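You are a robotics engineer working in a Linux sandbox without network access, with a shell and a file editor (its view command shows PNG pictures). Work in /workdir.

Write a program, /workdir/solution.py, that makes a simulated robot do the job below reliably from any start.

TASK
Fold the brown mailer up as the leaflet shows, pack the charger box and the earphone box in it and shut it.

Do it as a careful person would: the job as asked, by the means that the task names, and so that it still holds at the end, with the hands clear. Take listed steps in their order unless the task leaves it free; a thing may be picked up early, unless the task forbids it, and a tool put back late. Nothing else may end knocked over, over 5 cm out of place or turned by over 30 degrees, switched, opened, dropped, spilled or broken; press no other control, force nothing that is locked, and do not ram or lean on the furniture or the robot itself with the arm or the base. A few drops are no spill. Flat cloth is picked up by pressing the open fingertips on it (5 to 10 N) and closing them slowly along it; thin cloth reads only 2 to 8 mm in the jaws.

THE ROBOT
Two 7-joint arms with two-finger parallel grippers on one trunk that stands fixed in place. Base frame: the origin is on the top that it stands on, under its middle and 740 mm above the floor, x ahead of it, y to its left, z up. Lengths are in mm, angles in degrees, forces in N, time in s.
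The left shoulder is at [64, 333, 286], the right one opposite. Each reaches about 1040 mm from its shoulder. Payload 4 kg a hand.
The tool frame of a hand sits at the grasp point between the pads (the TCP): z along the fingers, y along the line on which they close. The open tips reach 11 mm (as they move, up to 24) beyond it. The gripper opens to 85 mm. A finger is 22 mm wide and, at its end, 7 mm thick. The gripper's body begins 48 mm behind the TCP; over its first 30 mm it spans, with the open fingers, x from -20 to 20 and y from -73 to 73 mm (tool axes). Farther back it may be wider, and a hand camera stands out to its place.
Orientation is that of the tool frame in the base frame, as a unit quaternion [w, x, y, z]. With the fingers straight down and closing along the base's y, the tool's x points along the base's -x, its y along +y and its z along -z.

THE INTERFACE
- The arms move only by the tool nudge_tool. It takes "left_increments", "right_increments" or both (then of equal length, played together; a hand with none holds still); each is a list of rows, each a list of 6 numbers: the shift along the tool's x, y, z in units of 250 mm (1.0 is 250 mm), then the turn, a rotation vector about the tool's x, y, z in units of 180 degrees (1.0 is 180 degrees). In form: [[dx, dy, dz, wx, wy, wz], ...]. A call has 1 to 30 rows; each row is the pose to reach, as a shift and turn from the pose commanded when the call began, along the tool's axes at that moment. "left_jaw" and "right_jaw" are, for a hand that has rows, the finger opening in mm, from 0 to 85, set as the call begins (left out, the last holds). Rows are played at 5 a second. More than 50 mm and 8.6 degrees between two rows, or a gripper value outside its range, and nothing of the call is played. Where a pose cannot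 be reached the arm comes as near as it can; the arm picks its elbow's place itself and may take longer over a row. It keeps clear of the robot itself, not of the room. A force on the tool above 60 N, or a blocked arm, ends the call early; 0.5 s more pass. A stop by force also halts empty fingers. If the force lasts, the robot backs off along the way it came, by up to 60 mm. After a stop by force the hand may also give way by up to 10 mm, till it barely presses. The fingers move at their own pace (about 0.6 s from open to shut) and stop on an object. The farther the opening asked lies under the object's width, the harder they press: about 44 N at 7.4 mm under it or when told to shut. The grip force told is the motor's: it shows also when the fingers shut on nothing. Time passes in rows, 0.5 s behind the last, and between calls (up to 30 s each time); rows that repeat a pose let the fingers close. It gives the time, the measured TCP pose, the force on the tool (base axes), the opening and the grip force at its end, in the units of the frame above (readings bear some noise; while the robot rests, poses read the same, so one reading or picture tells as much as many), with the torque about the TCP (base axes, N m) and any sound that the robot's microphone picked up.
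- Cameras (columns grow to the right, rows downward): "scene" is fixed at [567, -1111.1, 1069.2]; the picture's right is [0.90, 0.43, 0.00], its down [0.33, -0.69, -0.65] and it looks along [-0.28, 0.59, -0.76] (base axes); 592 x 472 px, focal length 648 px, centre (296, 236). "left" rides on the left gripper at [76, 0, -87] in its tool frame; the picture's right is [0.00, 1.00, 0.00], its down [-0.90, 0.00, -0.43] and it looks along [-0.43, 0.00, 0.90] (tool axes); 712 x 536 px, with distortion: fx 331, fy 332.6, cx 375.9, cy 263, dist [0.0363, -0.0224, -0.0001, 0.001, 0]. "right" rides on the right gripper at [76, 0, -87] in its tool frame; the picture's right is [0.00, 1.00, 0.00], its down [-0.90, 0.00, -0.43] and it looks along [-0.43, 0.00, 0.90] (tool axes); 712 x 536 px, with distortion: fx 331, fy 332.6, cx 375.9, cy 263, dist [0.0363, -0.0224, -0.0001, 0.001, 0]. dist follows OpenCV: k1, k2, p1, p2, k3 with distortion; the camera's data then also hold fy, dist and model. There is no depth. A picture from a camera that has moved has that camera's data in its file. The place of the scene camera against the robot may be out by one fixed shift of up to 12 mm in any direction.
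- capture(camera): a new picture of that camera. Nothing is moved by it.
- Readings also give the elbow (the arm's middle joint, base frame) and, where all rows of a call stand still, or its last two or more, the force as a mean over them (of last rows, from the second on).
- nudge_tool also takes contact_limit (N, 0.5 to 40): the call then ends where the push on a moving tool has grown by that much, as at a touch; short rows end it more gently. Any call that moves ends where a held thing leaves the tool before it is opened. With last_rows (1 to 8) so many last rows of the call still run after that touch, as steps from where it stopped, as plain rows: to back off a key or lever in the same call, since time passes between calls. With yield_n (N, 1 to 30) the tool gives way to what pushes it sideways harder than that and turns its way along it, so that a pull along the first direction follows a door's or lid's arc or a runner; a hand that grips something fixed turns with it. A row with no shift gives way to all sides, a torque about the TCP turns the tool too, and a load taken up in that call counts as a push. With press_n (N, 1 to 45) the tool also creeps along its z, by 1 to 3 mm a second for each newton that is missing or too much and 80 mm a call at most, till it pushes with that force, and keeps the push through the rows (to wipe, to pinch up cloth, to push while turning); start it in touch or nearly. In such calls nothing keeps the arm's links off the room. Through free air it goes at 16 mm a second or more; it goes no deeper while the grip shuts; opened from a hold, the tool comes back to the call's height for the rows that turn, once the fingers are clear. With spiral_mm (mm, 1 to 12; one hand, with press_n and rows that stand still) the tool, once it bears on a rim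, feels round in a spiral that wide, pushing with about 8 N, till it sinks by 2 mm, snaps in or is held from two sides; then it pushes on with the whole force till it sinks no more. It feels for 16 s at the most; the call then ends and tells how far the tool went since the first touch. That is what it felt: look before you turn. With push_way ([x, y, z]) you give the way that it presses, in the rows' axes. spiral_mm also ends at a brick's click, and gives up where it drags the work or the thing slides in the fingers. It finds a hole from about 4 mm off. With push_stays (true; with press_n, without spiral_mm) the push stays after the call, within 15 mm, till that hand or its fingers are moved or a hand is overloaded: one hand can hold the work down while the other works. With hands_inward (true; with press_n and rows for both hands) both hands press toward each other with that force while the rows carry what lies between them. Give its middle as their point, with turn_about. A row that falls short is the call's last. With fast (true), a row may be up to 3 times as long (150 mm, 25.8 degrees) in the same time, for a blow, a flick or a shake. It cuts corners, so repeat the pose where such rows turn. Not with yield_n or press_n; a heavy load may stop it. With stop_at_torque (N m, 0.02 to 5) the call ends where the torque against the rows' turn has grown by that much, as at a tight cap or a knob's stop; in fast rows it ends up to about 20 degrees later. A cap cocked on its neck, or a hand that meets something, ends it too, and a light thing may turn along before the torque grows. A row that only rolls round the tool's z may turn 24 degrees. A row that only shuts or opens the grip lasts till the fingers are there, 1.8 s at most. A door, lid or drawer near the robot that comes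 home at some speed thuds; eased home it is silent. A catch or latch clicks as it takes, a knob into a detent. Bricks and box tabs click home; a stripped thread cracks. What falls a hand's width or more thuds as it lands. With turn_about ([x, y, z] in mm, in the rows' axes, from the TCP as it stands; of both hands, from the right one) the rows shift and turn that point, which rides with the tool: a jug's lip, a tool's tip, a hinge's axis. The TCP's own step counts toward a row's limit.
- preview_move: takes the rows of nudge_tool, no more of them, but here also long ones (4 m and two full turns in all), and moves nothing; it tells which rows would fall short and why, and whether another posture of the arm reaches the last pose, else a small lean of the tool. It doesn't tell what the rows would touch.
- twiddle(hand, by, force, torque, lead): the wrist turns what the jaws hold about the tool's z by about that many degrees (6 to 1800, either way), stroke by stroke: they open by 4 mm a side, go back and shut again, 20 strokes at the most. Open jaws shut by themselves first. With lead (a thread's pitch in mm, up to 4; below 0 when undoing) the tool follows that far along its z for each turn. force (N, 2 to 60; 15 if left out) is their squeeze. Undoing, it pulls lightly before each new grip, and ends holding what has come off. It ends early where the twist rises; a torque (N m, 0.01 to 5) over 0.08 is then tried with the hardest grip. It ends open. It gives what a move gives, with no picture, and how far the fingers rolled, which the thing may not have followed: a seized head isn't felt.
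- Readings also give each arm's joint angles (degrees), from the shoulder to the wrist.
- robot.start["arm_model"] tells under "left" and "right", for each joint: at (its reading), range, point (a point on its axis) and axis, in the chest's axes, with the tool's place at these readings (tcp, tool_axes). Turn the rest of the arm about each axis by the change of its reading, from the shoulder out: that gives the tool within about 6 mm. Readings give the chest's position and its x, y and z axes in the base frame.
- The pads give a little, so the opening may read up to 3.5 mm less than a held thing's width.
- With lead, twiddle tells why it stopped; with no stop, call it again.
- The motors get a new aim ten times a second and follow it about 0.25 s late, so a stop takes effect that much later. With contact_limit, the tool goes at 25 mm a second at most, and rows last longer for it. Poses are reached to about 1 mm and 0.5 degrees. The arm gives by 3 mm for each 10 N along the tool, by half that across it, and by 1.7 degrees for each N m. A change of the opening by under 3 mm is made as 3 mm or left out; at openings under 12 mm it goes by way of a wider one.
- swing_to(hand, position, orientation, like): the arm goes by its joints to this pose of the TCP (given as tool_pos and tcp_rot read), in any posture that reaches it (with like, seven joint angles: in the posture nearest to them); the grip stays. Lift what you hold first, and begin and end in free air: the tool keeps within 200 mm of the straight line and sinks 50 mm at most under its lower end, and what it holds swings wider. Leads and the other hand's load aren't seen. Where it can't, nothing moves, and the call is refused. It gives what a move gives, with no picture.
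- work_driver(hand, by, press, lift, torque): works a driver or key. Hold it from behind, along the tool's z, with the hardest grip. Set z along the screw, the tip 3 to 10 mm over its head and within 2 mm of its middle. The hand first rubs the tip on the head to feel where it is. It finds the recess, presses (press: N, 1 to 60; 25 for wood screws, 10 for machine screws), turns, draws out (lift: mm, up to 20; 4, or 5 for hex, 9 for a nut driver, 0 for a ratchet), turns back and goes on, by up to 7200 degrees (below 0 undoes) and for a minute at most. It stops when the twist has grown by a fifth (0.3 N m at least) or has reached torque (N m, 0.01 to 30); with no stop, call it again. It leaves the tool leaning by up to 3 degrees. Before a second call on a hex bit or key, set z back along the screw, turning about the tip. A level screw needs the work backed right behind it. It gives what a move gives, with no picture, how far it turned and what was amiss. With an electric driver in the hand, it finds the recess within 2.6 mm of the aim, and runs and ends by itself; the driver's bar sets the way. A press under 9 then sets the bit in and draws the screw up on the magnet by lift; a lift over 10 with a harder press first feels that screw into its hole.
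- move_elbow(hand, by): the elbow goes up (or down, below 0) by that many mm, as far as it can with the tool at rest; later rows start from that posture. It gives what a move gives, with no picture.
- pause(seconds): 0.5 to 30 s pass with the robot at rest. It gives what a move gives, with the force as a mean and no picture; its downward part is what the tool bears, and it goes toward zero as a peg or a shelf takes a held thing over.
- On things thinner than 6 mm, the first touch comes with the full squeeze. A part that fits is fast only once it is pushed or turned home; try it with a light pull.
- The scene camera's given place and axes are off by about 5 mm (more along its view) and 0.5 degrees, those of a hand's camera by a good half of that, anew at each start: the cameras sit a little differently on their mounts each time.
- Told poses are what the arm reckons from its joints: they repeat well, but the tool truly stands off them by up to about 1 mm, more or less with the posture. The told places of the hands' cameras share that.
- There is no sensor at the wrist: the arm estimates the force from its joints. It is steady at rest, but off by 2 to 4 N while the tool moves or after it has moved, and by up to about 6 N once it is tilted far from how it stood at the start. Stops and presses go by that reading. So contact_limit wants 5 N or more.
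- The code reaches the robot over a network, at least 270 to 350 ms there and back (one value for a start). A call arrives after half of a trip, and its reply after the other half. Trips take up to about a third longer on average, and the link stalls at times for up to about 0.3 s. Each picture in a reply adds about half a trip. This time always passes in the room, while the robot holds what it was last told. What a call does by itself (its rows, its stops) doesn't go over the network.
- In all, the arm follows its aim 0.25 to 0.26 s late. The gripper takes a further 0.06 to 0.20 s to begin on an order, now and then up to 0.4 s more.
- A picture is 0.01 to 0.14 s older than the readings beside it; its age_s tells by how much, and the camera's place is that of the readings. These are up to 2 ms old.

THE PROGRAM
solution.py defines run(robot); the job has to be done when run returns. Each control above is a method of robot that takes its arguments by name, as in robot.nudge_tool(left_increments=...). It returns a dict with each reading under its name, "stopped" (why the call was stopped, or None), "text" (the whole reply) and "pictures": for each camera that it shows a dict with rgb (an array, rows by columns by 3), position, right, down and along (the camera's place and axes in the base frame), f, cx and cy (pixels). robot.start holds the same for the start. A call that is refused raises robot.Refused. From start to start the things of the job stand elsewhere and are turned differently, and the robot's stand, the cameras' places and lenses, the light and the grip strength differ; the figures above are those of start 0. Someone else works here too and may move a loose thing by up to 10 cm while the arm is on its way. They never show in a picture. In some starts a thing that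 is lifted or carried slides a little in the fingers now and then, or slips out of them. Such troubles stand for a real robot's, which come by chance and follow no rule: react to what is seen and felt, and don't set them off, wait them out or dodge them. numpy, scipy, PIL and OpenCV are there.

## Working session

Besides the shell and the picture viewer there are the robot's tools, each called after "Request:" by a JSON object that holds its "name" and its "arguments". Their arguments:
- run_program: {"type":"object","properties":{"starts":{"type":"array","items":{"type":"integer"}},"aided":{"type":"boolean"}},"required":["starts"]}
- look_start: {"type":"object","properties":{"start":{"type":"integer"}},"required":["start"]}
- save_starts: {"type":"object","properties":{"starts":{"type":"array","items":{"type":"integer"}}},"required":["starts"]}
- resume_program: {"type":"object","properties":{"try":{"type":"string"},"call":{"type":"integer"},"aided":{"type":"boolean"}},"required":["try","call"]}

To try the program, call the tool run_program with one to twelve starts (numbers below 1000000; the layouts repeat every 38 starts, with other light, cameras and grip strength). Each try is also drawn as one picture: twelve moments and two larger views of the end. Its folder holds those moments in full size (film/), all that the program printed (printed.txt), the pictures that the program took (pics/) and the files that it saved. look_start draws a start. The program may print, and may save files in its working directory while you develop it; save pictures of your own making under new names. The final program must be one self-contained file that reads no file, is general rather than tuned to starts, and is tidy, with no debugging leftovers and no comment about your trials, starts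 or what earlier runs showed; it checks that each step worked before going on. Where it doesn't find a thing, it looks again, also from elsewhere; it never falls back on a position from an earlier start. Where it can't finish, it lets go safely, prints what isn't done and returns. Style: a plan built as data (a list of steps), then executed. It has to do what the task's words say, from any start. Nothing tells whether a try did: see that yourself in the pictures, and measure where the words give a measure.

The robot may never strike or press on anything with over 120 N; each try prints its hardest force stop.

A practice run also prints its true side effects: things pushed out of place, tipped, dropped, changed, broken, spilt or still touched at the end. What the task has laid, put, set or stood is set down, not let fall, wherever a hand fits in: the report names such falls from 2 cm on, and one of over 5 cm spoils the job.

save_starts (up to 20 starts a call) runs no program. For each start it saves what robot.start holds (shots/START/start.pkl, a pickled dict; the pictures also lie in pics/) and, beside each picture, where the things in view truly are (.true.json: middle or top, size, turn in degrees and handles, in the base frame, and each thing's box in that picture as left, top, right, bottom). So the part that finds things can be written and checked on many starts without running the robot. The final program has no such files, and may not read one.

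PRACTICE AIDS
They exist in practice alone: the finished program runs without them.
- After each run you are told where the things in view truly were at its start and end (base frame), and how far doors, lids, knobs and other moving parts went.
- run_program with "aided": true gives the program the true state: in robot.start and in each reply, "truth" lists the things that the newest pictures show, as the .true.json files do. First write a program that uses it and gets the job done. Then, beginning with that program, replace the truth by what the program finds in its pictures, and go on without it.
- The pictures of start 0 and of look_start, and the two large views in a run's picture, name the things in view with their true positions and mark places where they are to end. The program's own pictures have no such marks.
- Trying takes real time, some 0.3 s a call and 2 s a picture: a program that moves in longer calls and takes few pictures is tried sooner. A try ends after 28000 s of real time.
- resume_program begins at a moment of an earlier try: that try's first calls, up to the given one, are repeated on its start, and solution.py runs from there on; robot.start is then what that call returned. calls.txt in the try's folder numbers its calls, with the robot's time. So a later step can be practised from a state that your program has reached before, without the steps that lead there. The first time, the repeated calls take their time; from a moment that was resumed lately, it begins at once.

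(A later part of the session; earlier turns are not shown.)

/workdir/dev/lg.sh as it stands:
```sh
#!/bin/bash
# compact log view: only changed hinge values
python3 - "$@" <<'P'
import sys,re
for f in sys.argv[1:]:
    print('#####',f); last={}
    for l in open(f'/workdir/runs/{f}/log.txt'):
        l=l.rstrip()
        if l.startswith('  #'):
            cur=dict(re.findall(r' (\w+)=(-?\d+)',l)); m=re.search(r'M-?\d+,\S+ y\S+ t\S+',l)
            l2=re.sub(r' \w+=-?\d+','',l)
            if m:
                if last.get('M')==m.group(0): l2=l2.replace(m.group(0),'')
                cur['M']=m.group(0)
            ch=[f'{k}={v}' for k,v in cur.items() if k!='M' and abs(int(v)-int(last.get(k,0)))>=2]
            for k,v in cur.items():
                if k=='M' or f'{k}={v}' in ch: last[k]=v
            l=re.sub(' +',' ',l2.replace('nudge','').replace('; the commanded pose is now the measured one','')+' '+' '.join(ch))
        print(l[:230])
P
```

```bash
cd /workdir; cat src/p3_steps.py
```

```text
# ---------------------------------------------------------------- the steps of the job
# All poses here are in the mailer's frame.  One hand works, the other holds the card down.

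@dataclass
class Stroke:
    keys: np.ndarray
    step: float = 12.0      # mm a row
    dwell: float = 0.0      # seconds to stay at its end
    bears: float = 0.0      # the force with which it bears on an edge of the card
    toward: float = 0.0     # the heading of that force
    exact: bool = False     # whether to make up at its end for what the arms give way
    tilt: float = 0.0       # by how much the holding hand raises the mailer's right end
    presses: float = 0.0    # the force with which it presses down at its end
    unless: tuple = None    # a panel and an angle: once that is reached, it is left out

    def __post_init__(self):
        self.keys = np.reshape(self.keys, (-1, 7))


@dataclass
class Fold:
    """A step that folds panels: the ways to work it, and where the card may be held."""
    name: str
    ways: list              # each a list of strokes that begins and ends in free air
    holds: np.ndarray
    sets: dict              # the angles at which it leaves its panels
    goal: dict              # for the panels to check: the least angle, and a good one
    passes: list = ()       # angles on the way, of which the holding hand keeps clear
    spare: list = ()        # panels of which the working hand keeps clear
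    line: tuple = None      # the heading of its hardest push, and how far aside it may be held
    slides: float = 0.0     # how far it may draw the mailer forward
    mishaps: list = ()      # angles that it may leave if it goes wrong
    anew: object = None     # makes the step again for the folds that a failed attempt has left

    def prepare(self, before):
        """Work out which ways go with which holds, given the folds made before."""
        self.before, self.after = before, {**before, **self.sets}
        paths = [dense(np.concatenate([s.keys for s in way]), 14, 8) for way in self.ways]
        self.samples = samples_of(paths)
        holding = hand_balls(self.holds)
        coming = hand_balls(np.array([drawn_back(self.holds, by) for by in range(0, 81, 16)]))
        clear = np.min(
            [holding_gap(coming, self.holds, before, PANELS).min(0)]
            + [holding_gap(holding, self.holds, {**before, **angles}, PANELS)
               for angles in (self.sets, *self.passes)], 0)
        self.fits = np.array([mutual_gap(hand_balls(path)[:, None], holding).min(0)
                              for path in paths]) - ARMS_APART
        if self.spare:
            states = before, {**before, "back wall": before["back wall"] - 10}
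            gaps = [[min(hand_gap(hand_balls(path), folds, self.spare).min() for folds in states)]
                    for path in paths]
            self.fits = np.minimum(self.fits, 4 * np.array(gaps) - 6)
        aside = np.zeros(self.fits.shape)
        if self.line:
            offsets = turned(self.holds - np.array([way[1].keys[0] for way in self.ways])[:, None],
                             -self.line[0])[..., 1]
            aside = np.where(pinches(self.holds), 20, 36 * np.abs(offsets) / self.line[1])
        self.fits = np.minimum(self.fits, np.minimum(5 * clear + 5, 4 * (44 - aside)))
        ways, holds = self.fits.max(1) > 0, self.fits.max(0) > 0
        self.ways = [way for way, good in zip(self.ways, ways) if good]
        self.samples, self.holds = self.samples[ways], self.holds[holds]
        self.gain = max(1.0, AMPLE / self.fits.max())   # the best that there is counts as ample
        self.fits = self.gain * self.fits[ways][:, holds]
        self.awkward = 0.05 * (2 * norm(self.samples[..., LEAN_X:JAW]).min(-1)[:, None]
                               + norm(self.holds[:, LEAN_X:JAW]) + aside[ways][:, holds])

    def rooms(self, scene, places):
        return best_ways(scene, self, places)[:, 0]


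ARMS_APART = 14.0
HOLD_FORCE, HOLD_OPENING = 34.0, 44.0
GRIP_HEIGHT, GRIP_OPENING = 26.0, 34.0
WALL_BEND, WALL_DWELL = 148.0, 12.0     # a wall bent over this far springs back to upright


def samples_of(paths):
    """For each path, a few poses that stand for all of it."""
    marks = [hand_balls(path)[:, [0, -1]].reshape(len(path), -1) for path in paths]
    chosen = [[int(path[:, Z].argmin())] for path in paths]
    for _ in range(17):
        gaps = [norm(mark[:, None] - mark[some]).min(1) for mark, some in zip(marks, chosen)]
        if np.mean([gap.max() for gap in gaps]) < 58:
            break
        chosen = [some + [int(gap.argmax())] for gap, some in zip(gaps, chosen)]
    return np.array([path[sorted(some)] for path, some in zip(paths, chosen)])


def pinches(holds):
    return holds[..., JAW] == GRIP_OPENING


def backs(holds):
    return holds[..., JAW] == 0


def holding_gap(balls, holds, folds, names):
    """The gap from a holding hand to the raised panels, but for the one that it holds."""
    raised = [name for name, outline in outlines(folds).items()
              if name in names and outline[:, 2].max() > 8]
    return np.min([hand_gap(balls, folds, [name])
                   + 99 * (pinches(holds) & (name == "front wall"))
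                   + 8 * (backs(holds) & (name == "back wall")) for name in raised]
                  + [np.full(balls.shape[:-2], 99.0)], 0)


def drawn_back(poses, by):
    """The same poses, drawn back along the tool."""
    poses = poses.copy()
    poses[..., :3] += by * hand_axes(poses)[..., 2, :]
    return poses


def holds_at(spots, leans=None, opening=HOLD_OPENING):
    """Poses that set both parted fingertips on the card, with the hand leaning all ways."""
    leans = leans or [(lean, toward) for lean in (0, 16, 30)
                      for toward in range(0, 360 if lean else 180, 30)]
    return np.array([pose(u, v, 8 * sin(lean) - 1, toward + yaw, lean, toward, opening)
                     for u, v in spots for lean, toward in leans for yaw in (0, 180)])


def grips_on(name, spots, leans):
    """Poses that pinch the upright front wall or flap, leaning along it."""
    v = PANELS[name].hinge[1]
    return np.array([pose(u, v, GRIP_HEIGHT, yaw, lean, 0, GRIP_OPENING) for u in spots
                     for lean in leans for yaw in (0, 180)])


def holds_in_tray(s):
    """Pinches on the front wall, toward one end of the tray."""
    return grips_on("front wall", (0, s * 25, s * 52), s * np.array([-24, -12, 0, 12, 24, 36]))


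def tilted(hold, angle):
    """A pinch on the front wall, moved so that it tips the mailer up on one end."""
    rise = (hold[X] + 120 * np.sign(angle)) * sin(angle)
    return shifted(hold, x=-hold[Z] * sin(angle), z=rise) - angle * np.eye(7)[LEAN_X]


def pressing(hand, hold, depth):
    """The pose to ask for so that the arm, giving way by that depth, bears straight down."""
    outward = hold[:2] - SHOULDER[hand][:2]
    return shifted(hold, *(-0.3 * depth * outward / norm(outward)), -depth)


@dataclass
class Blade:
    """The shut fingers set across a crease; they touch the card with their inner edge."""
    origin: tuple           # a point of the crease
    outward: float
    camera_out: bool
    along: float            # lean along the crease

    def at(self, out, z, lean=0.0):
        """The pose with that edge so far out from the crease, the hand leaning outward."""
        tilt = turned(stack(lean, self.along), self.outward)
        key = stack(0, 0, 0, self.outward + (0 if self.camera_out else 180),
                    tilt[..., 0], tilt[..., 1], 0)
        across = hand_axes(key)[..., 0, :] * (1 if self.camera_out else -1)
        edge = to_base(np.array([*self.origin, self.outward]), stack(out, 0, z))
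        tip = edge + 11 * across + UP * 7 * abs(sin(self.along))
        return key * np.ones(tip.shape[:-1] + (1,)) + np.pad(tip, [(0, 0)] * (tip.ndim - 1) + [(0, 4)])

    def on(self, angle, radius, lean=0.0):
        """The pose with that edge on the underside of a panel folded to that angle."""
        return self.at(*underside(angle, radius), lean)


def underside(angle, radius):
    return (radius * cos(angle) + CARD / 2 * sin(angle),
            radius * sin(angle) + CARD / 2 * (1 - cos(angle)))


def blades(origins, outward, alongs=(-20, 0, 20)):
    return [Blade(origin, outward, camera_out, along) for origin in origins
            for camera_out in (True, False) for along in alongs]


def pick_up(name, blade, length, force):
    """Strokes that lift a flat panel by friction, let it sink back and get the fingers under."""
    turn = np.r_[0, 0, 0, 0, 1, 2, 4, np.arange(7, 39, 3.5)]
    clear = length + 10
    return [Stroke([blade.at(clear, 45), blade.at(clear, 10)], 30),
            Stroke([blade.at(clear, -1), blade.at(length, -1)], 4),
            Stroke(shifted(blade.on(turn, length), z=-1), bears=force, toward=blade.outward + 180,
                   unless=(name, 10)),
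            Stroke([blade.at(clear, 16), blade.at(clear, 2), blade.at(length - 3, 2)], 10)]


def crease(name, blade, length, force, most, dwell, lean):
    """Fold a flat panel over to that angle and let it spring back."""
    rising, over = np.arange(20, 91, 10), np.linspace(90, most, 10)
    out, z = underside(rising, length)
    back = np.linspace(most, 80, 6)
    leaning = lambda angle: lean * np.clip((angle - 80) / 50, 0, 1)
    return pick_up(name, blade, length, force) + [
        Stroke(np.r_[blade.at(out - 2, z - 14), blade.on(over, length - 13, leaning(over))],
               12, dwell, exact=True),
        Stroke(np.r_[blade.on(back, length - 13, leaning(back)),
                     [blade.at(length, length - 13), blade.at(length, length + 30)]], 18)]


def crease_step(name, length, force, spots, most, dwell, rest, goal, held):
    panel = PANELS[name]
    origins = [(u, panel.hinge[Y]) for u in spots]
    ways = [crease(name, blade, length, force, most, dwell, lean)
            for blade in blades(origins, panel.outward) for lean in (0, 18)[:1 + (most > 120)]]
    return Fold(name, ways, holds_at(held), {name: rest}, {name: goal},
                [{name: 120}, {name: most}], line=(panel.outward, 32))


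def flap_step():
    return crease_step("flap", 56, 13, (-35, 0, 35), 108, 0, 55, (30, 40),
                       [(u, 145) for u in (-30, 0, 30)])


def front_step():
    step = crease_step("front wall", 62.5, 14, (-60, -32, 32, 60), WALL_BEND, WALL_DWELL, 90,
                       (65, 80), [(u, 25) for u in (-60, -30, 0, 30, 60)])
    step.sets.update({f"{side} front ear": -15 for side in SIDES})
    return step


def holds_on_sides():
    """Holds on the flat side panels, beyond the sweep of the wings."""
    return np.concatenate([
        holds_at([(s * 168, 0), (s * 188, 0)], [(0, 0)] + [
            (lean, 90 - 90 * s + turn) for lean in (14, 28) for turn in (-45, 0, 45)], 62)
        for s in SIDES.values()])


def raise_step(folds=FLAT):
    """Draw the lid up by its flap, so that the back wall stays raised."""
    ways, raised = [], folds["back wall"]
    for s, along, yaw in itertools.product(SIDES.values(), (-24, -12, 0, 12), (0, 180)):
        def grip(angle, jaw=0.0):
            lean = -0.25 * np.asarray(angle, float)
            return stack(s * 50, 56.5 + 171.5 * cos(angle) + GRIP_HEIGHT * sin(lean),
                         171.5 * sin(angle) + GRIP_HEIGHT * cos(lean), yaw, s * along, lean, jaw)
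        start, end = grip(raised, GRIP_OPENING), grip(50, GRIP_OPENING)
        edge = shifted(drawn_back(start, 16), y=28)
        ways.append([Stroke([drawn_back(edge, 42), edge, start], 15), Stroke(grip(raised)),
                     Stroke(grip(np.linspace(raised + 8, 98, 11)), 14, 4),
                     Stroke(grip([82, 66, 50]), 20), Stroke(end), Stroke(drawn_back(end, 60), 20)])
    return Fold("lid", ways, holds_on_sides(), {"back wall": 48, "flap": 45}, {"back wall": (30, 36)},
                [{"back wall": 98}], line=(90, 135), anew=raise_step)


def back_step():
    """Get behind the back wall and push it over, lid and all."""
    turn = np.linspace(75, WALL_BEND, 10)
    push, radial = stack(0, -sin(turn), cos(turn)), stack(0, cos(turn), sin(turn))
    ways = []
    for s, along, yaw in itertools.product(SIDES.values(), (-24, -12, 0, 12), (0, 180)):
        arc = stack(0, 0, 0, yaw, s * along, np.interp(turn, (85, WALL_BEND), (34, 10)), 0)
        arc = touching(arc, [s * 72, 56.5, CARD / 2] + 52 * radial, push)
        behind = shifted(arc[0], y=62, z=-26)
        ways.append([Stroke([shifted(behind, y=45, z=45), behind], 25),
                     Stroke(arc, 12, WALL_DWELL, exact=True),
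                     Stroke([*arc[::-1], shifted(arc[0], y=30, z=45)], 16)])
    sets = {"back wall": 90, **{f"{side} back ear": -15 for side in SIDES}}
    return Fold("back wall", ways, holds_on_sides(), sets, {"back wall": (70, 80)},
                [{"back wall": angle} for angle in (70, 110, 130, WALL_BEND)], line=(90, 120))


FINGERS = np.array([(x, y, h) for x in (-11, 11) for y, h in
                    ((7, 0), (-7, 0), (13, 6), (-13, 6), (13, 30), (-13, 30))], float)


def touching(poses, spots, ways):
    """These poses, moved so that the shut fingers push the card that way at those spots."""
    width = (FINGERS @ hand_axes(poses) * ways[..., None, :]).sum(-1).max(-1) + CARD / 2
    poses[..., :3] = spots - ways * width[..., None]
    return poses


def swing_step(name, radius, height, dwell, goal, spare):
    """Push an ear or a wing round its upright crease."""
    hinge = PANELS[name].hinge
    s, e = np.sign(hinge[X]), -1 if "front" in name else 1
    turn = np.r_[0, 0, np.arange(30, 150, 20), 162]
    radius = np.interp(turn, (0, 90), (radius + 7, radius))
    push = stack(-s * sin(turn), -e * cos(turn), 0)
    spot = stack(hinge[X] + s * radius * cos(turn), e * (56.5 - radius * sin(turn)), height)
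    spot[0] -= 34 * push[0]
    out, along = 90 - 90 * s, -90 * e
    swing = lambda share: np.interp(turn, (20, 150), (out, out + share * wrap(along - out)))
    leans = [(0, 0), (18, out), (18, 90), (18, -90), (20, swing(1)), (28, swing(1))]
    arcs = [pose(0 * turn, 0, 0, yaw, lean, toward)
            for yaw in range(0, 360, 45) for lean, toward in leans]
    arcs += [pose(0, 0, 0, swing(roll) + yaw, np.interp(turn, (30, 110), leans), swing(share))
             for leans in ((30, 24), (38, 26), (45, 32)) for share in (0.75, 1)
             for roll in (0.5, 1) for yaw in (-25, 0, 25)]
    ways = []
    for arc in arcs:
        arc = touching(arc, spot, push)
        away = shifted(arc[4], s * 8)
        ways.append([Stroke([drawn_back(arc[0], 65), arc[0]], 30), Stroke(arc, 12, dwell),
                     Stroke([*arc[:4:-1], away, drawn_back(away, 65)], 20)])
    return Fold(name, ways, holds_in_tray(-s), {name: 90}, {name: goal}, spare=spare)


def ear_step(side, end):
    return swing_step(f"{side} {end} ear", 36, {"front": 27, "back": 16}[end], 2, (55, 70),
                      ["lid", "flap", f"{side} wing"])


def wing_step(side):
    return swing_step(f"{side} wing", 42, 116, 8, (70, 82), ["lid", "flap"])


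def side_step(side):
    """Get under a side, crease it, roll it over the ears and press its tabs into their slots."""
    s, ways = SIDES[side], []
    for (yaw, forward), lean in itertools.product(((-90, 14), (-90, 22), (90, 30)), (18, 26)):
        def shut(*path):
            """Poses of the shut fingers: u, z and the lean outward."""
            u, z, out = np.array(path, float).T
            v = np.interp(z, (30, 70), (-6, -26))
            return stack(s * u, v, z + 11 * sin(forward) - 2, yaw, s * out, -forward, 0)

        def astride(*path):
            """Poses of the parted fingers: the outer tip's u and z, the lean, the opening."""
            u, z, out, jaw = np.array(path, float).T
            keys = shut(*zip(u - jaw / 2 * cos(out), z + jaw / 2 * sin(out), out))
            return drawn_back(with_jaw(keys, jaw), -shortfall(jaw)[:, None])

        beside, behind, pushed = (pose(s * u, v, 128, yaw, 28, 90 - 90 * s)
                                  for u, v in ((205, 110), (120, 126), (120, 47)))
        upright = [Stroke([shifted(beside, y=-90), beside, shifted(behind, s * 30, 14), behind], 28),
                   Stroke(pushed, 14, 1),
                   Stroke([shifted(pushed, y=36), shifted(beside, y=-20), shifted(beside, y=-90)], 22)]
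        creasing = [
            Stroke(shut((275, 70, lean), (262, 7, lean)), 25),
            Stroke(shut((229, 7, lean), (227, 18, lean)), 10, tilt=6.5 * s),
            Stroke(shut((208, 38, lean), (158, 90, lean), (125, 101, 18), (94, 102, 14), (69, 92, 6),
                        (54, 72, 0), (50, 54, 0), (49, 31, 0), (54, 19, 0)), 12, 3),
            Stroke(shut((48, 34, 0), (48, 70, 0), (70, 100, 8), (120, 112, 18), (165, 115, 30)), 22)]
        ways.append([
            *(replace(stroke, unless=(f"{side} outer wall", 22)) for stroke in upright + creasing),
            *upright,
            Stroke(astride((189, 98, 35, 53))),
            Stroke(astride((151, 43, 35, 53), (128, 48, 30, 53), (112, 48, 22, 53), (102, 46, 12, 53),
                           (101, 25, 0, 53), (101, 11, 0, 53), (101, 10, 0, 38), (101, 9, 0, 24)), 11),
            Stroke(shut((95.5, 8, 0))),
            Stroke(astride((110, 9, 0, 30), (110, 82, 0, 30)), 16),
            Stroke(shut((94, 80, 0), (94, 69, 0)), 6, presses=34),
            Stroke(drawn_back(shut((94, 69, 0)), 50), 20)])
    names = [f"{side} {part}" for part in ("outer wall", "wall top", "inner wall")]
    return Fold(f"{side} side", ways, holds_in_tray(-s), dict(zip(names, (90, 93, 86))),
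                {names[0]: (78, 78)}, spare=["front wall", "lid", "flap"])


def shortfall(opening):
    """By how much parted fingertips fall short of shut ones."""
    return 13 * (opening / 85) ** 2.2


def backstops():
    """Poses that set the shut fingers behind the back wall."""
    leans = [(lean, toward) for lean in (26, 38) for toward in range(30, 151, 30)]
    keys = np.array([pose(u, 0, 0, yaw, *lean) for u in (-50, 0, 50) for lean in leans
                     for yaw in range(0, 360, 45)])
    return touching(keys, stack(keys[:, X], 57, 42), np.array([[0.0, -1.0, 0.0]]))


def on_lid(lid, radius):
    """The v and z of the lid's outer face at that distance from its crease."""
    return stack(56.5 - radius * sin(lid) + CARD / 2 * cos(lid),
                 64.4 + radius * cos(lid) + CARD / 2 * sin(lid))


def shut_step(folds={"lid": 0.0, "flap": 45.0}):
    """Set the fingers astride the lid and its flap, tuck that in and press the lid home."""
    opening, lid, flap = 60.0, min(folds["lid"], 48), folds["flap"]
    lids = np.r_[lid, np.linspace(lid, 54, 7), 59, 66]
    total = lids + np.r_[flap, np.interp(range(7), (0, 1, 3, 6), (flap, 66, 90, 115)), 115, 113]
    outer = stack(cos(total), sin(total))
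    front = (on_lid(lids, 109.5) - CARD / 2 * stack(cos(lids), sin(lids))
             + 41 * turned(outer, 90) + CARD / 2 * outer)
    front[0] += 30 * outer[0]
    under = ((on_lid(lids, 0) - front) * stack(cos(lids), sin(lids))).sum(-1)
    lean = np.maximum(lids - np.degrees(np.arccos(np.clip(under / opening, -1, 1))), -8)
    rear = np.r_[front + opening * stack(cos(lean), sin(lean)),
                 on_lid(np.array([69, 75, 83, 91.5]), np.array([70, 80, 80, 80]))]
    lean = np.r_[lean, 6, 4, 2, 0]
    middle = rear - opening / 2 * stack(cos(lean), sin(lean))
    ways = []
    for u, along, yaw in itertools.product((-40, 0, 40), (-14, 0, 14), (0, 180)):
        keys = stack(u, middle[:, 0], middle[:, 1] + 11 * abs(sin(along)), yaw, along, -lean, opening)
        keys = drawn_back(keys, -shortfall(opening))
        ways.append([Stroke([drawn_back(keys[0], 30), keys[0]], 25), Stroke(keys[1:-6], 10),
                     Stroke(keys[-6:], 7, 15, exact=True), Stroke(shifted(keys[-1], y=-20, z=75), 10)])
    return Fold("shut", ways, backstops(), {"lid": 90, "flap": 90},
                {"lid": (80, 84), "flap": (76, 76)}, line=(90, 30), slides=35,
                mishaps=[{"lid": 20, "flap": 70}, {"lid": 85, "flap": 60}], anew=shut_step)


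BOX_OPENING = 74.0
BOX_GRIPS = np.array([stack(along, 0, 5 + 0.3 * abs(side), yaw, lean, side, BOX_OPENING)
                      for along in (0, -14, 14, -27, 27) for lean in (0, -12, 12, -24, 24, -36, 36)
                      for side in (0, -10, 10) for yaw in (0, 180)])
LEVEL = np.array([1, 1, 1, 1, 1, 0, 1])     # a box that is gripped aslant comes to sit square
LOAD_RADIUS = 11.0


def load_of(name, grip):
    """Points all round a held box, along the hand's axes."""
    half = BOXES[name] / 2 - [7, 7, 0]
    points = np.array([(x, y, 1) for x in np.linspace(-1, 1, 5) for y in (-1, 0, 1)]) * half
    return (points - grip[:3]) @ hand_axes(grip).T


class Pack:
    """A step that sets a box down in the tray, lengthwise from front to back."""
    grips = np.array([pose(along, 0, 5.5, 0, lean, 0, BOX_OPENING)
                      for along, lean in ((0, 25), (-3, 29), (5, 20))])
    anew = None

    def __init__(self, name, u, aside=None):
        self.name, self.u, self.aside = name, u, aside

    def strokes(self, grip):
        """Lower the box, let it go and, if another is to follow, push it aside."""
        width = BOXES[self.name][1]
        down = with_jaw(shifted(placed(np.array([self.u, 0.0, -90.0]), grip), z=CARD), 0)
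        over, home = shifted(down, y=-3, z=76), shifted(down, y=6)
        free = with_jaw(home, width + 8)
        way = [Stroke([shifted(over, y=-50, z=6), over], 15),
               Stroke([shifted(down, y=-3, z=45), shifted(down, z=8), down, home], 7),
               Stroke(free), Stroke(shifted(free, y=-8, z=32), 12)]
        if self.aside:
            start, end = (shifted(down, edge - width / 2 - 13 - self.u, 3)
                          for edge in (self.u - 7, self.aside))
            way += [Stroke([shifted(start, z=26), start, end, shifted(end, -8)], 8)]
        last = way[-1].keys[-1]
        return way + [Stroke([shifted(last, y=-12, z=45), shifted(last, y=-60, z=95)], 20)]

    def prepare(self, before):
        self.before = self.after = before
        paths = [dense(np.concatenate([s.keys for s in self.strokes(grip)]), 14, 8)
                 for grip in self.grips]
        self.samples = samples_of(paths)

    def in_tray(self, scene, places):
        """At each place of the mailer, the room that each hand has in the tray with each grip."""
        rooms = np.array([scene.reach(hand, placed(places[:, None, None], self.samples))[1].min(-1)
                          for hand in HANDS]).swapaxes(0, 1)
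        lying = lying_room(scene, places, card_points(self.before))
        return np.minimum(rooms, np.minimum(2 * lying + 6, AMPLE)[:, None, None]) - [0, 1, 2]

    def rooms(self, scene, places):
        rooms = in_chunks(lambda some: self.in_tray(scene, some), places, 500)
        if self.name in scene.boxes:
            taking = np.array([packing_room(scene, hand, self.name).max(0) for hand in HANDS])
            rooms = np.minimum(rooms, taking) if taking.max() > 0 else rooms
        return rooms.max((1, 2))


def make_plan(scene):
    """The steps of the job.  First comes whichever edge is easier to raise: it is the handle."""
    edges = [flap_step(), front_step()]
    for step in edges:
        step.prepare(FLAT)
    flap, front = (plan_shove(scene, step)[0] for step in edges)
    steps = [
        *([front_step(), flap_step()] if front < flap else [flap_step(), front_step()]),
        raise_step(), back_step(),
        ear_step("right", "back"), ear_step("right", "front"), side_step("right"),
        ear_step("left", "back"), ear_step("left", "front"), side_step("left"),
        wing_step("left"), wing_step("right"),
        Pack("charger box", 24, aside=48), Pack("earphone box", -26),
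        shut_step()]
    folds = FLAT
    for step in steps:
        step.prepare(folds)
        folds = step.after
    return steps
```

```bash
cd /workdir; dev/lg.sh 044_start78 | cut -c1-170 | grep -v "   box \|at call" | grep -v "^ #" | tail -120
```

```text
##### 044_start78
   view right [350.5 258.7 243.3 -29.7  21.3 -20.9  85. ]
   view right [359.7 245.6 234.5  90.1  21.2 -21.7  85. ]
   view left [391.8 352.1 242.5  -0.1  30.1  -0.   85. ]
   view left [403.7 342.4 235.5 120.1  30.   -0.2  85. ]
calibrated [238.7 397.  209.4] [0.2 0.2 0.1] 0.78 {'scene': array([-2. , -6. ,  5.8, -0. ,  0.2, -0.3]), 'left': array([ 1. , -1.4,  9.1,  0.2,  0.3, -0. ]), 'right': arr
   found earphone box [  0.7 170.4  24.5] err [ 0.7  0.4 -0.5] z,tilt [9. 0.] in mailer [319.1  82.7]
   found charger box [515.4 733.8  68.3] err [-0.6 -0.2  0.3] z,tilt [10.  0.] in mailer [-405.7 -160.5]
== front wall
   shove [ 0. 60.  0.]
   view right [263.  257.3 240.8 -89.9  -0.3 -30.3   0. ]
   see [30, 31] 0.1s 0.77 n391 lead99 err [-0.6 -0.9  0.1]
   parks charger box left [  0.   0.   5. 180. -12.   0.  74.] [680. 720.   0.]
   found charger box [516.7 734.3  68.1] err [0.7 0.3 0.1] z,tilt [10.  0.] in mailer [-382.9 -119.3]
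   in hand [-1.4  0.5  0.7 -0.  -0.6  0.1  0. ] [0.7 0.4 0.7 0.5 0.5 0.8 0. ] 0.92
   held err [ 0.4  0.3 -0.3] tilt 0.0
 room 28.7 left hold [30. 25.  3. 90.  0. 30. 44.] way [  32.  -140.     1.4  -90.   -20.    -0.     0. ]
   see [53, 54, 55] 0.1s 0.79 n252 lead99 err [ 0.5 -0.3  0.1]
 work
   edge beyond 0.3 [1.  0.2 0.1]
   short 4.3
   short 0.6
   view left [212.  514.9 145.7  89.9  -0.1  29.9   0. ]
   see [66, 67] 0.6s 0.75 n350 lead49 err [-0.7 -2.2  0. ]
== flap
 room 9.5 right hold [  0. 145.   3. 180. -30.   0.  44.] way [  0.  305.9   1.4 270.   20.   -0.    0. ]
   see [75, 76, 77] 0.1s 0.75 n327 lead99 err [-0.7 -0.9  0.2]
 work
   edge beyond 1.2 [-0.9  0.9 -0.3]
   short 2.3
   short -0.4
   view right [383.6 184.8  88.4 119.2 -17.5  -9.8   0. ]
   see [86, 87] 0.5s 0.74 n264 lead24 err [-0.2 -1.1  0.1]
== lid
   drag left [  0.  -56.5  26.  180.  -24.   -0.   34. ] [360. 480.  75.]
   see [95, 96] 0.1s 0.74 n242 lead99 err [-1.1 -0.2  0. ]
 room 28.7 left hold [-168.     0.     0.9  225.    -9.9   -9.9   62. ] way [-50. 228.  26.   0.  24.  -0.   0.]
   see [108, 109, 110] 0.1s 0.80 n402 lead99 err [-0.8 -0.1  0. ]
 work
   view left [298.1 567.  186.8 119.7   0.2  30.2  34. ]
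   see [119, 120] 0.6s 0.76 n407 lead99 err [ 0.1  1.1 -0.3]
== back wall
 room 27.8 left hold [-188.     0.     0.9  225.    -9.9   -9.9   62. ] way [-72.   81.5  48.6   0.   24.   34.    0. ]
   see [129, 130, 131] 0.2s 0.71 n383 lead99 err [-1.1  0.1 -0.3]
 work
   short 4.0
   short 1.3
   short -0.9
   view left [282.9 461.6 205.1 -29.9   0.4 -15.    0. ]
   see [139, 140] 0.6s 0.78 n451 lead99 err [-0.4 -0.4  0.1]
== right back ear
 room 28.8 left hold [-52.  -56.5  26.    0.  -24.   -0.   34. ] way [138.  108.4  16.   25.   38.    0.    0. ]
   see [148, 149, 150] 0.2s 0.73 n317 lead99 err [-0.5 -0.7  0.2]
 work
   view left [404.1 580.  135.  149.9  10.3  10.4   0. ]
   see [156, 157] 0.6s 0.75 n289 lead13 err [-0.  -0.9  0.2]
== right front ear
 room 42.3 left hold [-52.  -56.5  26.    0.  -24.   -0.   34. ] way [ 138. -109.   27.  315.   18.    0.    0.]
   see [159, 160, 161] 0.1s 0.77 n164 lead99 err [-0.3 -0.9  0.5]
 work
   view left [438.1 584.7 140.2 120.    0.1  30.2   0. ]
   see [167, 168] 0.7s 0.69 n341 lead21 err [ 0.1 -0.6  0.4]
== right side
 room 23.9 left hold [-52.  -56.5  26.  180.  -36.   -0.   34. ] way [120.  47. 128. -90.  28.   0.   0.]
   see [177, 178, 179] 0.2s 0.74 n465 lead99 err [-0.3 -0.3 -0.4]
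 work
   view left [419.3 609.6 133.  149.8   0.3  29.9   0. ]
   see [209, 210] 0.7s 0.69 n345 lead69 err [ 0.2 -1.1 -0.3] Ri 52/59
 room 36.6 left hold [-52.  -56.5  26.  180.  -36.   -0.   34. ] way [120.  47. 128. -90.  28.   0.   0.]
   see [213, 214, 215] 0.2s 0.77 n428 lead99 err [-0.6 -0.4 -0.3]
 work
   view left [418.7 609.7 134.  150.    0.1  30.1   0. ]
   see [233, 234] 0.8s 0.68 n347 lead79 err [ 0.4 -1.3 -0.3]
 room 36.6 left hold [-52.  -56.5  26.  180.  -36.   -0.   34. ] way [120.  47. 128. -90.  28.   0.   0.]
   see [237, 238, 239] 0.2s 0.77 n427 lead99 err [-0.4  0.2 -0.3]
 work
   view left [419.1 611.1 133.4 150.    0.   29.6   0. ]
   see [256, 257] 0.6s 0.67 n336 lead74 err [ 0.8 -0.  -0.3]
   view left [395.1 633.4 131.3   0.   21.   21.3   0. ]
   see [256, 257, 260] 0.9s 0.71 n537 lead99 err [ 0.3  0.5 -0.4]
 room 35.7 left hold [-52.  -56.5  26.  180.  -36.   -0.   34. ] way [120.  47. 128. -90.  28.   0.   0.]
   see [262, 263, 264] 0.2s 0.77 n412 lead99 err [-0.3 -0.5 -0.3]
 work
   view left [418.8 611.1 132.1 150.    0.   29.6   0. ]
   see [281, 282] 0.7s 0.72 n347 lead78 err [ 0.7 -0.   0.6] Ri 79/67 Rt 24/39
 room 35.8 left hold [-52.  -56.5  26.  180.  -36.   -0.   34. ] way [120.  47. 128. -90.  28.   0.   0.]
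   see [285, 286, 287] 0.2s 0.77 n425 lead99 err [0.1 0.5 0.6] Ri 80/67 Rt 26/39
 work
   view left [419.1 612.1 134.1 150.    0.   29.7   0. ]
   see [304, 305] 0.7s 0.74 n323 lead61 err [1.2 0.2 0.6] Ri 80/68 Rt 26/39
END {'mailer': array([362., 481.,  75.]), 'folds': {'floor': 0.0, 'front wall': 90.2, 'back wall': 82.0, 'lid': 0.8, 'flap': 43.6, 'left front ear': -12.7, 'left back ear
```

```bash
cd /workdir; cat dev/vt.py | head -80; cat dev/na.py dev/h.py dev/mk.sh dev/lg.sh; ls runs/044_start78 runs/044_start78/film
```

```text
import sys,time,pickle,json,glob
for f in ('p1_robot','p2_world','p3_steps','p4_planner','p5_vision'): exec(open(f'/workdir/src/{f}.py').read())
np.set_printoptions(precision=1,suppress=True,linewidth=200)
def log(*a): print(*a)
KS=(38,39,40,41,42,43,45,46,48,49,51,53)
def poses_of(r): return {h:pose_of(r[h+'_tool_pos'],r[h+'_tcp_rot'],r[h+'_finger_gap']) for h in HANDS}
def survey_views(k):
    data,truth=pickle.load(open(f'/workdir/runs/041_start{k}/data.pkl','rb'))
    flaws={c:np.zeros(6) for c in CAMERAS}
    views=[View(c,p,robot_balls(r,poses_of(r)),flaws) for c,p,r in data]
    for c in CAMERAS:
        w=plain_grey([v for v in views if v.camera==c])
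        for v in views:
            if v.camera==c: v.develop(w); v.white=w
    return views,{n:np.array([*t['centre'][:2],t['yaw']]) for n,t in truth.items() if 'centre' in t and 'yaw' in t}
def sheet(ims,cols,w=356):
    ims=[cv2.resize(np.uint8(np.clip(i,0,255)),(w,w*3//4),interpolation=cv2.INTER_AREA) for i in ims]
    while len(ims)%cols: ims.append(ims[0]*0)
    cv2.imwrite('/tmp/v.png',np.vstack([np.hstack(ims[i:i+cols]) for i in range(0,len(ims),cols)])[:,:,::-1])
def draw(v,shape,state,im=None,col=(0,255,255)):
    im=np.ascontiguousarray(np.uint8(np.clip(v.rgb*1.3,0,255))) if im is None else im
    P=shape.edges(state)[0]; px,ok=v.shows(P); ok&=shape.open_to(state,v.position)
    for p in px[ok]: cv2.circle(im,tuple(np.int32(np.round(p*8))),8,col,-1,cv2.LINE_AA,3)
    return im
def perr(a,b,mod=360): return None if a is None or b is None else np.r_[a[:2]-b[:2],(a[2]-b[2]+mod/2)%mod-mod/2]

from PIL import Image
class Run:
    def __init__(s,name):
        s.dir=f'/workdir/runs/{name}'; s.rec=pickle.load(open(s.dir+'/rec.pkl','rb')); s.calls=s.rec['calls']
        ids=sorted(s.rec['caps']); files=sorted(glob.glob(s.dir+'/pics/*.png'),key=lambda f:(int(f.split('/')[-1].split('_')[0]),f))
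        s.files={i:f[:-4] for i,f in zip(ids,files)}; assert all(f.endswith(i[1]) for i,f in s.files.items())
    def picture(s,id):
        f=s.files[id]; p=json.load(open(f+'.json')); p['rgb']=np.array(Image.open(f+'.png').convert('RGB')); return p
    def views(s,c,ids=None):
        vs=[]
        for id in ids or c['views']:
            r=s.rec['caps'][id]['reading']; v=View(id[1],s.picture(id),robot_balls(r,poses_of(r)),c['flaws']); v.develop(s.rec['greys'][id[1]]); v.id=id; vs.append(v)
        L=c['scene']['leaflet']
        hide(vs,to_base(L,board(np.linspace(-1,1,22),range(0,266,17))),16)
        return vs
def tstate(c): return np.r_[c['truth']['mailer'],[c['truth']['folds'][n] for n in NAMES]]

def overlay(v,state,w=520,h=400,shape=None,reach=3):
    shape=shape or MAILER
    P=shape.edges(state)[0]; px=v.project(P)[0]
    rows,found,normals,scale,cl=matches(v,shape,state,reach); rim=shape.sight(state,v.position)[1].any(-1)[rows]
    q=px[rows] if len(rows)>5 else np.array([[0,0],v.rgb.shape[1::-1]])
    lo=q.min(0)-12; hi=q.max(0)+12; k=min(w/(hi-lo)[0],h/(hi-lo)[1]); o=(lo+hi)/2-np.array([w,h])/2/k
    im=cv2.warpAffine(np.uint8(np.clip(v.rgb*(150/np.percentile(v.rgb,70)),0,255)),np.array([[k,0,-k*o[0]],[0,k,-k*o[1]]]),(w,h),flags=cv2.INTER_CUBIC)
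    f=lambda p:tuple(np.int32(np.round((p-o)*k*8)))
    for i,fo,c,r in zip(rows,found,cl,rim):
        if c>0.5: cv2.line(im,f(px[i]),f(fo),(255,255,0),1,cv2.LINE_AA,3)
        cv2.circle(im,f(px[i]),10,((0,255,255) if c>0.5 else (255,0,0)) if r else ((0,255,0) if c>0.5 else (255,0,255)),-1,cv2.LINE_AA,3)
    cv2.putText(im,str(getattr(v,'id','')),(4,14),0,0.5,(255,0,0),1)
    return im
def tile(ims,cols):
    ims=list(ims)
    while len(ims)%cols: ims.append(ims[0]*0)
    cv2.imwrite('/tmp/v.png',np.vstack([np.hstack(ims[i:i+cols]) for i in range(0,len(ims),cols)])[:,:,::-1])
def tfolds(R,i):
    "true folds at call i; stale ones are taken from the next fresh reading"
    f={}
    for n in NAMES:
        later=[c['truth']['folds'][n] for c in R.calls[i:] if n in c['truth']['fresh']]
        cur=R.calls[i]['truth']
        f[n]=cur['folds'][n] if n in cur['fresh'] or not later or abs(later[0]-cur['folds'][n])>20 else later[0]
    return f
ASSIST=False

# ---- dev harness: logs vision against truth, substitutes truth where ASSIST says so
import pickle as _pk, traceback as _tb
ASSIST=globals().get('ASSIST',True)
REC={'caps':{},'calls':[]}
TN={'flap':'tuck flap','left wing':'left lid wing','right wing':'right lid wing'}
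SHORT={n:SH.get(TN.get(n,n),n) for n in PANELS}
KNOWN={}
def truth_now():
    for x in SPY.truth or []: KNOWN[x['name']]=x
    if not SPY.truth: return None
    fresh={x['name'] for x in SPY.truth}
    m=KNOWN['brown mailer']
    return dict(mailer=np.array([*m['centre'][:2],m['yaw']],float),folds={n:KNOWN.get('brown mailer '+TN.get(n,n),{}).get('now',0.0) for n in PANELS},
        fresh={n for n in PANELS if ('brown mailer '+TN.get(n,n)).replace(' floor','') in fresh}|(fresh&set(BOXES)),
        boxes={n:np.array([*KNOWN[n]['centre'][:2],KNOWN[n]['yaw'],KNOWN[n]['centre'][2],KNOWN[n]['tilt']],float) for n in BOXES if n in KNOWN})
def wrapm(cls,name,f):
    old=getattr(cls,name); setattr(cls,name,lambda self,*a,**k:f(old,self,*a,**k))
def _views(old,E,reply):
    vs=old(E,reply)
    for v in vs:
        v.id=(SPY.n,v.camera); REC['caps'][v.id]=dict(reading={k:x for k,x in E.arms.reading.items() if k not in('pictures','truth')},truth=truth_now()); REC['greys']=E.greys
    return vs
wrapm(Eyes,'views_of',_views)
def _rec(J,kind,views,**k):
    REC['calls'].append(dict(kind=kind,step=getattr(J,'now',''),views=[v.id for v in views],scene=_pk.loads(_pk.dumps(J.scene.__dict__)),flaws=dict(J.eyes.flaws),truth=truth_now(),**k)); REC['greys']=J.eyes.greys
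    _pk.dump(REC,open('rec.pkl','wb'))
def _see(old,J,views,*a,**k):
    _rec(J,'see',views,args=a,kw=k); t=_time.process_time(); sc=J.scene
    try: fit=old(J,views,*a,**k)
    except Halt: raise
    except Exception:
        if not ASSIST: raise
        log(_tb.format_exc()); fit=None
    T=truth_now(); head='   see %s %.1fs %s'%([v.id[0] for v in views],_time.process_time()-t,fit and '%.2f n%d lead%d'%(fit.share(),len(fit.met),min(fit.lead,99)))
    if T is None:
        log(head,sc.mailer,' '.join('%s=%d'%(SHORT[n],x) for n,x in sc.folds.items() if abs(x)>3)); return fit
    e=sc.mailer-T['mailer']; e[2]=wrap(e[2]); bad={n:(sc.folds[n],T['folds'][n]) for n in T['fresh']&set(PANELS) if abs(sc.folds[n]-T['folds'][n])>5}
    log(head,'err',e,' '.join('%s %d/%d'%(SHORT[n],*x) for n,x in bad.items()))
    if ASSIST:
        if fit is None or norm(e[:2])>4 or abs(e[2])>3: log('   SUBST place'); sc.mailer=sc.mailer-e
        sc.folds={**sc.folds,**{n:x[1] for n,x in bad.items()}}
        if fit is None: fit=Fit(np.r_[sc.mailer,list(sc.folds.values())],np.zeros(30),np.ones(99),99)
    return fit
wrapm(Watch,'see_mailer',_see)
_find_box=find_box
def find_box(views,name,centre,reach,allowed,rise=0.0):
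    _rec(JOB,'box',views,name=name,centre=centre,reach=reach,rise=rise)
    p=_find_box(views,name,centre,reach,allowed); T=truth_now()
    if T and name in T['boxes']:
        b=T['boxes'][name]; e=None if p is None else np.r_[p[:2]-b[:2],wrap(2*(p[2]-b[2]))/2]
        log('   found',name,p,'err',e,'z,tilt',b[3:],'in mailer',to_local(T['mailer'],b[:3]*[1,1,0])[:2])
        there=name in T['fresh'] and norm(b[:2]-centre[:2])<reach and allowed(b[None,:3])[0]
        if ASSIST and there and (e is None or norm(e[:2])>4 or abs(e[2])>5): log('   SUBST box'); p=b[:3].copy()
    else: log('   found',name,p,None if p is None or not rise else to_local(JOB.scene.mailer,p*[1,1,0]))
    return p
_find_packed=find_packed
def find_packed(views,name,mailer,others):
    _rec(JOB,'packed',views,name=name); T=truth_now()
    if T and name in T['boxes']: log('   truly',to_local(T['mailer'],T['boxes'][name][:3]*[1,1,0])[:2],T['boxes'][name][3:])
    return _find_packed(views,name,mailer,others)
def _carry(old,J,goal):
    g,views=old(J,goal); T=truth_now(); hand,name=J.carried[:2]; _rec(J,'held',views,hand=hand,name=name,grip=g,pose=J.arms.measured(hand))
    if T and name in T['boxes']:
        ax,og=Held(name,J.arms.measured(hand)).frame(g); b=T['boxes'][name]; log('   held err',og+ax[2]*BOXES[name][2]/2-b[[0,1,3]],'tilt',b[4])
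    return g,views
wrapm(Job,'carry',_carry)
def _co(old,J,step,later):
    J.now=step.name; _pk.dump(dict(scene=J.scene.__dict__,flaws=J.eyes.flaws,greys=J.eyes.greys,held=J.held,anchor=J.anchor,told=J.arms.told,steps=[s.name for s in (step,*later)]),open('state_%d.pkl'%SPY.n,'wb'))
    if not hasattr(J,'dumped'): J.dumped=1; _pk.dump({k:np.float32(v) for k,v in J.costs.items()},open('costs.pkl','wb'))
    log('   at call',SPY.n); old(J,step,later)
wrapm(Job,'carry_out',_co)
def _vf(old,J,h,*a):
    p=old(J,h,*a); log('   view',h,p); return p
wrapm(Watch,'view_from',_vf)
def _init(old,J,r):
    global JOB; JOB=J; old(J,r)
wrapm(Job,'__init__',_init)
_run=run
def run(robot):
    global SPY; SPY=Spy(robot)
    try: _run(SPY)
    except Exception: log(_tb.format_exc()); print(_tb.format_exc()[-600:])
    log('END',truth_now())
#!/bin/bash
cd /workdir; cat src/p1_robot.py src/p2_world.py src/p3_steps.py src/p4_planner.py $(ls src/p5_*.py 2>/dev/null) src/p6_job.py dev/log.py "$@" > solution.py; python3 -m py_compile solution.py
#!/bin/bash
# compact log view: only changed hinge values
python3 - "$@" <<'P'
import sys,re
for f in sys.argv[1:]:
    print('#####',f); last={}
    for l in open(f'/workdir/runs/{f}/log.txt'):
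        l=l.rstrip()
        if l.startswith('  #'):
            cur=dict(re.findall(r' (\w+)=(-?\d+)',l)); m=re.search(r'M-?\d+,\S+ y\S+ t\S+',l)
            l2=re.sub(r' \w+=-?\d+','',l)
            if m:
                if last.get('M')==m.group(0): l2=l2.replace(m.group(0),'')
                cur['M']=m.group(0)
            ch=[f'{k}={v}' for k,v in cur.items() if k!='M' and abs(int(v)-int(last.get(k,0)))>=2]
            for k,v in cur.items():
                if k=='M' or f'{k}={v}' in ch: last[k]=v
            l=re.sub(' +',' ',l2.replace('nudge','').replace('; the commanded pose is now the measured one','')+' '+' '.join(ch))
        print(l[:230])
P
runs/044_start78:
calls.txt
costs.pkl
film
film.png
log.txt
pics
printed.txt
rec.pkl
solution.py
state_120.pkl
state_140.pkl
state_157.pkl
state_168.pkl
state_18.pkl
state_67.pkl
state_87.pkl

runs/044_start78/film:
00_0s.png
01_32s.png
02_112s.png
03_156s.png
04_214s.png
05_310s.png
06_379s.png
07_520s.png
08_570s.png
09_617s.png
10_675s.png
11_727s.png
```

```bash
cd /workdir; dev/lg.sh 044_start78 | cut -c1-230 | awk '/== right side/{f=1} f' | head -75
```

```text
== right side
   at call 168
 room 23.9 left hold [-52.  -56.5  26.  180.  -36.   -0.   34. ] way [120.  47. 128. -90.  28.   0.   0.]
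 #169 426s R1 g33.9 l[1 -1 -2] r[-1 0 -1] F=87
 #170 428s R6 g33.9 l[1 -1 -2] r[0 0 -2] 
 #171 434s R21 g33.9 l[1 -1 -2] r[0 -1 0] 
 #172 436s R5 g33.9 l[1 -1 -2] r[0 -1 -1] 
 #173 437s R5 g33.9 l[1 -1 -2] r[0 0 -1] 
 #174 439s R1 g2.8 l[1 -1 -2] r[0 -1 0] M361,478,2 y74 t0 F=89
 #175 444s L19 g0.0 l[0 -2 -1] r[-1 -2 0] M360,478,2 y74 t0 
 #176 446s move_ l[0 0 0] r[0 -1 0] M361,478,2 y75 t0 left hand out of reach, approached as far as the arm can: row 1 
   see [177, 178, 179] 0.2s 0.74 n465 lead99 err [-0.3 -0.3 -0.4]
 work
 #180 451s L10 g0.0 l[0 -2 -2] r[0 0 2] M360,478,2 y75 t0 
 #181 453s L6 g0.0 l[-1 0 0] r[0 -1 3] M362,478,3 y74 t2 B=92 F=91 Lid=5 Rw=6
 #182 455s pause l[-1 0 -1] r[0 -3 3] M362,479,3 y74 t2 
 #183 458s L10 g0.0 l[-1 -1 -1] r[-1 -1 0] M361,478,2 y75 t0 B=85 Lid=1 Rw=1
 #184 460s L8 g0.0 l[0 -1 -1] r[0 -2 3] 
 #185 462s R4 g2.8 l[0 -2 -2] r[0 -1 -1] M360,478,13 y75 t6 B=83 Lo=5
 #186 464s L6 g0.0 l[0 2 -2] r[-1 -3 -1] M361,476,13 y75 t6 lag[-0.2 -1.5 -0.4] Ro=3 Rt=2
 #187 466s R4 g2.8 l[0 0 -4] r[0 -2 0] M361,478,2 y74 t0 Ri=6 Ro=11 Rt=7
 #188 473s L29 g0.0 l[0 -2 -1] r[0 -1 0] M361,479,2 y75 t0 Rbe=89 Rfe=89 Ri=77 Ro=90 Rt=71
 #189 476s pause l[-1 -2 -1] r[0 0 -1] M361,479,2 y74 t0 Ro=87
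 #190 480s L11 g0.0 l[0 -1 0] r[0 0 -2] M360,478,2 y75 t0 B=81 Rbe=86 Rfe=87 Ri=42 Ro=47 Rt=39
 #191 483s L12 g0.0 l[0 0 0] r[-1 -1 0] M361,478,2 y75 t0 
 #192 485s L6 g0.0 l[-3 1 0] r[2 -3 2] M366,478,4 y73 t2 lag[ 1.2 -2. 0.4] B=90 Lid=3
 #193 487s pause l[-3 0 -1] r[1 -3 0] M366,478,4 y73 t3 
 #194 490s L10 g0.0 l[0 -1 -2] r[-2 -1 0] M361,478,2 y75 t0 B=85 Lid=1
 #195 492s L6 g53.2 l[0 -1 -1] r[0 0 1] 
 #196 497s L19 g54.0 l[-1 0 2] r[0 -2 1] M360,478,2 y75 t0 B=83 Rbe=90 Rfe=90 Ri=72 Ro=90 Rt=65
 #197 498s L1 g38.1 l[0 -1 -2] r[0 -2 0] M361,478,2 y75 t0 Ri=95 Rt=57
 #198 500s L1 g24.1 l[-1 -1 0] r[-1 -1 0] M361,479,2 y75 t0 lag[ 1.2 -0.6 0.7] Ri=99 Rt=67
 #199 502s L1 g9.2 l[-1 -1 -1] r[-1 -1 0] Ri=110 Rt=69
 #200 504s L6 g30.0 l[-1 0 -1] r[-1 -1 0] Rbe=87 Rfe=88 Ri=63 Ro=59 Rt=41
 #201 506s L3 g0.0 l[0 -1 5] r[0 0 -1] Ri=72 Ro=49 Rt=45
 #202 507s L3 g0.0 l[0 0 17] r[-1 -4 2] M361,479,3 y75 t1 lag[-1.7 -1.9 -8.4] Rbe=89
 #203 509s L3 g0.0 l[-3 -3 34] r[-1 -3 0] M361,479,2 y75 t0 lag[ -3.7 -2.6 -16.1] Ri=75 Rt=43
 #204 510s L2 g0.0 l[-2 -1 37] r[0 0 0] M361,479,3 y75 t1 lag[ -4.7 -3.7 -18.8] Rbe=91
 #205 512s L4 g0.0 l[0 -1 -1] r[-1 -2 1] M361,479,2 y74 t0 Rbe=87 Ri=59 Ro=51 Rt=39
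 #206 517s L21 g0.0 l[0 -1 0] r[0 0 -1] M361,479,2 y75 t0 
 #207 518s L3 g0.0 l[0 -1 -3] r[0 -1 -1] 
 #208 520s move_ l[0 -1 0] r[0 -1 -1] left hand out of reach, approached as far as the arm can: row 1 
   view left [419.3 609.6 133.  149.8   0.3  29.9   0. ]
   see [209, 210] 0.7s 0.69 n345 lead69 err [ 0.2 -1.1 -0.3] Ri 52/59
 room 36.6 left hold [-52.  -56.5  26.  180.  -36.   -0.   34. ] way [120.  47. 128. -90.  28.   0.   0.]
 #211 527s L20 g0.0 l[0 -1 -1] r[0 -1 -1] B=81
 #212 528s L3 g0.0 l[-1 -1 -1] r[-1 -1 0] 
   see [213, 214, 215] 0.2s 0.77 n428 lead99 err [-0.6 -0.4 -0.3]
 work
 #216 533s L10 g0.0 l[0 -1 -2] r[0 0 -1] 
 #217 536s L6 g0.0 l[-3 0 -1] r[0 -2 0] M364,479,4 y73 t2 lag[ 1. -0.7 -0.9] B=91 Lid=6
 #218 537s pause l[-3 0 -1] r[0 -2 -1] 
 #219 540s L10 g0.0 l[0 -1 -1] r[-1 0 -1] M361,479,2 y75 t0 B=85 Lid=1
 #220 542s L6 g53.5 l[-1 -1 -1] r[0 0 -1] B=83
 #221 548s L19 g51.2 l[0 -1 3] r[-1 -3 0] M361,477,2 y75 t0 B=81 Rbe=90 Rfe=90 Ri=89 Ro=90 Rt=47
 #222 549s L1 g36.7 l[0 0 -2] r[0 -3 0] M361,478,2 y75 t0 Ri=102 Rt=51
 #223 551s L1 g24.4 l[0 -2 -2] r[0 0 -1] M361,479,2 y74 t0 Ri=105 Rt=60
 #224 553s L1 g9.2 l[-1 -1 0] r[-1 0 0] M361,479,2 y75 t0 Ri=115 Rt=64
 #225 555s L6 g30.0 l[-1 -1 -2] r[0 -1 0] M361,479,2 y74 t0 Rbe=87 Rfe=88 Ri=66 Ro=56 Rt=40
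 #226 557s L3 g0.0 l[-1 -1 1] r[-1 -1 -1] M361,479,2 y75 t0 lag[ 0.4 -0.2 -1.4] Ri=73 Ro=50 Rt=43
 #227 558s L3 g0.0 l[0 0 14] r[0 -1 0] M361,479,2 y75 t1 lag[-1.7 -0.8 -8.7] Rbe=89
 #228 560s L3 g0.0 l[-1 -2 29] r[0 -1 0] M361,479,3 y75 t1 lag[ -3.8 -2. -16.5] Rbe=92 Ri=75 Ro=52
 #229 561s L2 g0.0 l[-1 -4 35] r[0 1 -2] M361,479,2 y75 t0 lag[ -4.3 -1.3 -19.4] Rt=41
 #230 563s L4 g0.0 l[-1 0 0] r[-1 -1 0] Rbe=87 Ri=63 Rt=39
 #231 568s L21 g0.0 l[-1 -2 -1] r[0 0 0] 
 #232 570s L3 g0.0 l[0 -2 -2] r[0 -1 0] 
   view left [418.7 609.7 134.  150.    0.1  30.1   0. ]
   see [233, 234] 0.8s 0.68 n347 lead79 err [ 0.4 -1.3 -0.3]
 room 36.6 left hold [-52.  -56.5  26.  180.  -36.   -0.   34. ] way [120.  47. 128. -90.  28.   0.   0.]
 #235 576s L20 g0.0 l[0 -2 -1] r[0 -1 0] M361,480,2 y75 t0 
 #236 578s L3 g0.0 l[0 0 -1] r[1 -1 -1] 
   see [237, 238, 239] 0.2s 0.77 n427 lead99 err [-0.4  0.2 -0.3]
 work
 #240 583s L10 g0.0 l[0 -1 -1] r[0 -1 -2] M361,479,2 y75 t0 
 #241 585s L6 g0.0 l[-2 0 0] r[1 -2 -1] M364,479,4 y73 t2 B=91 Lid=6
```

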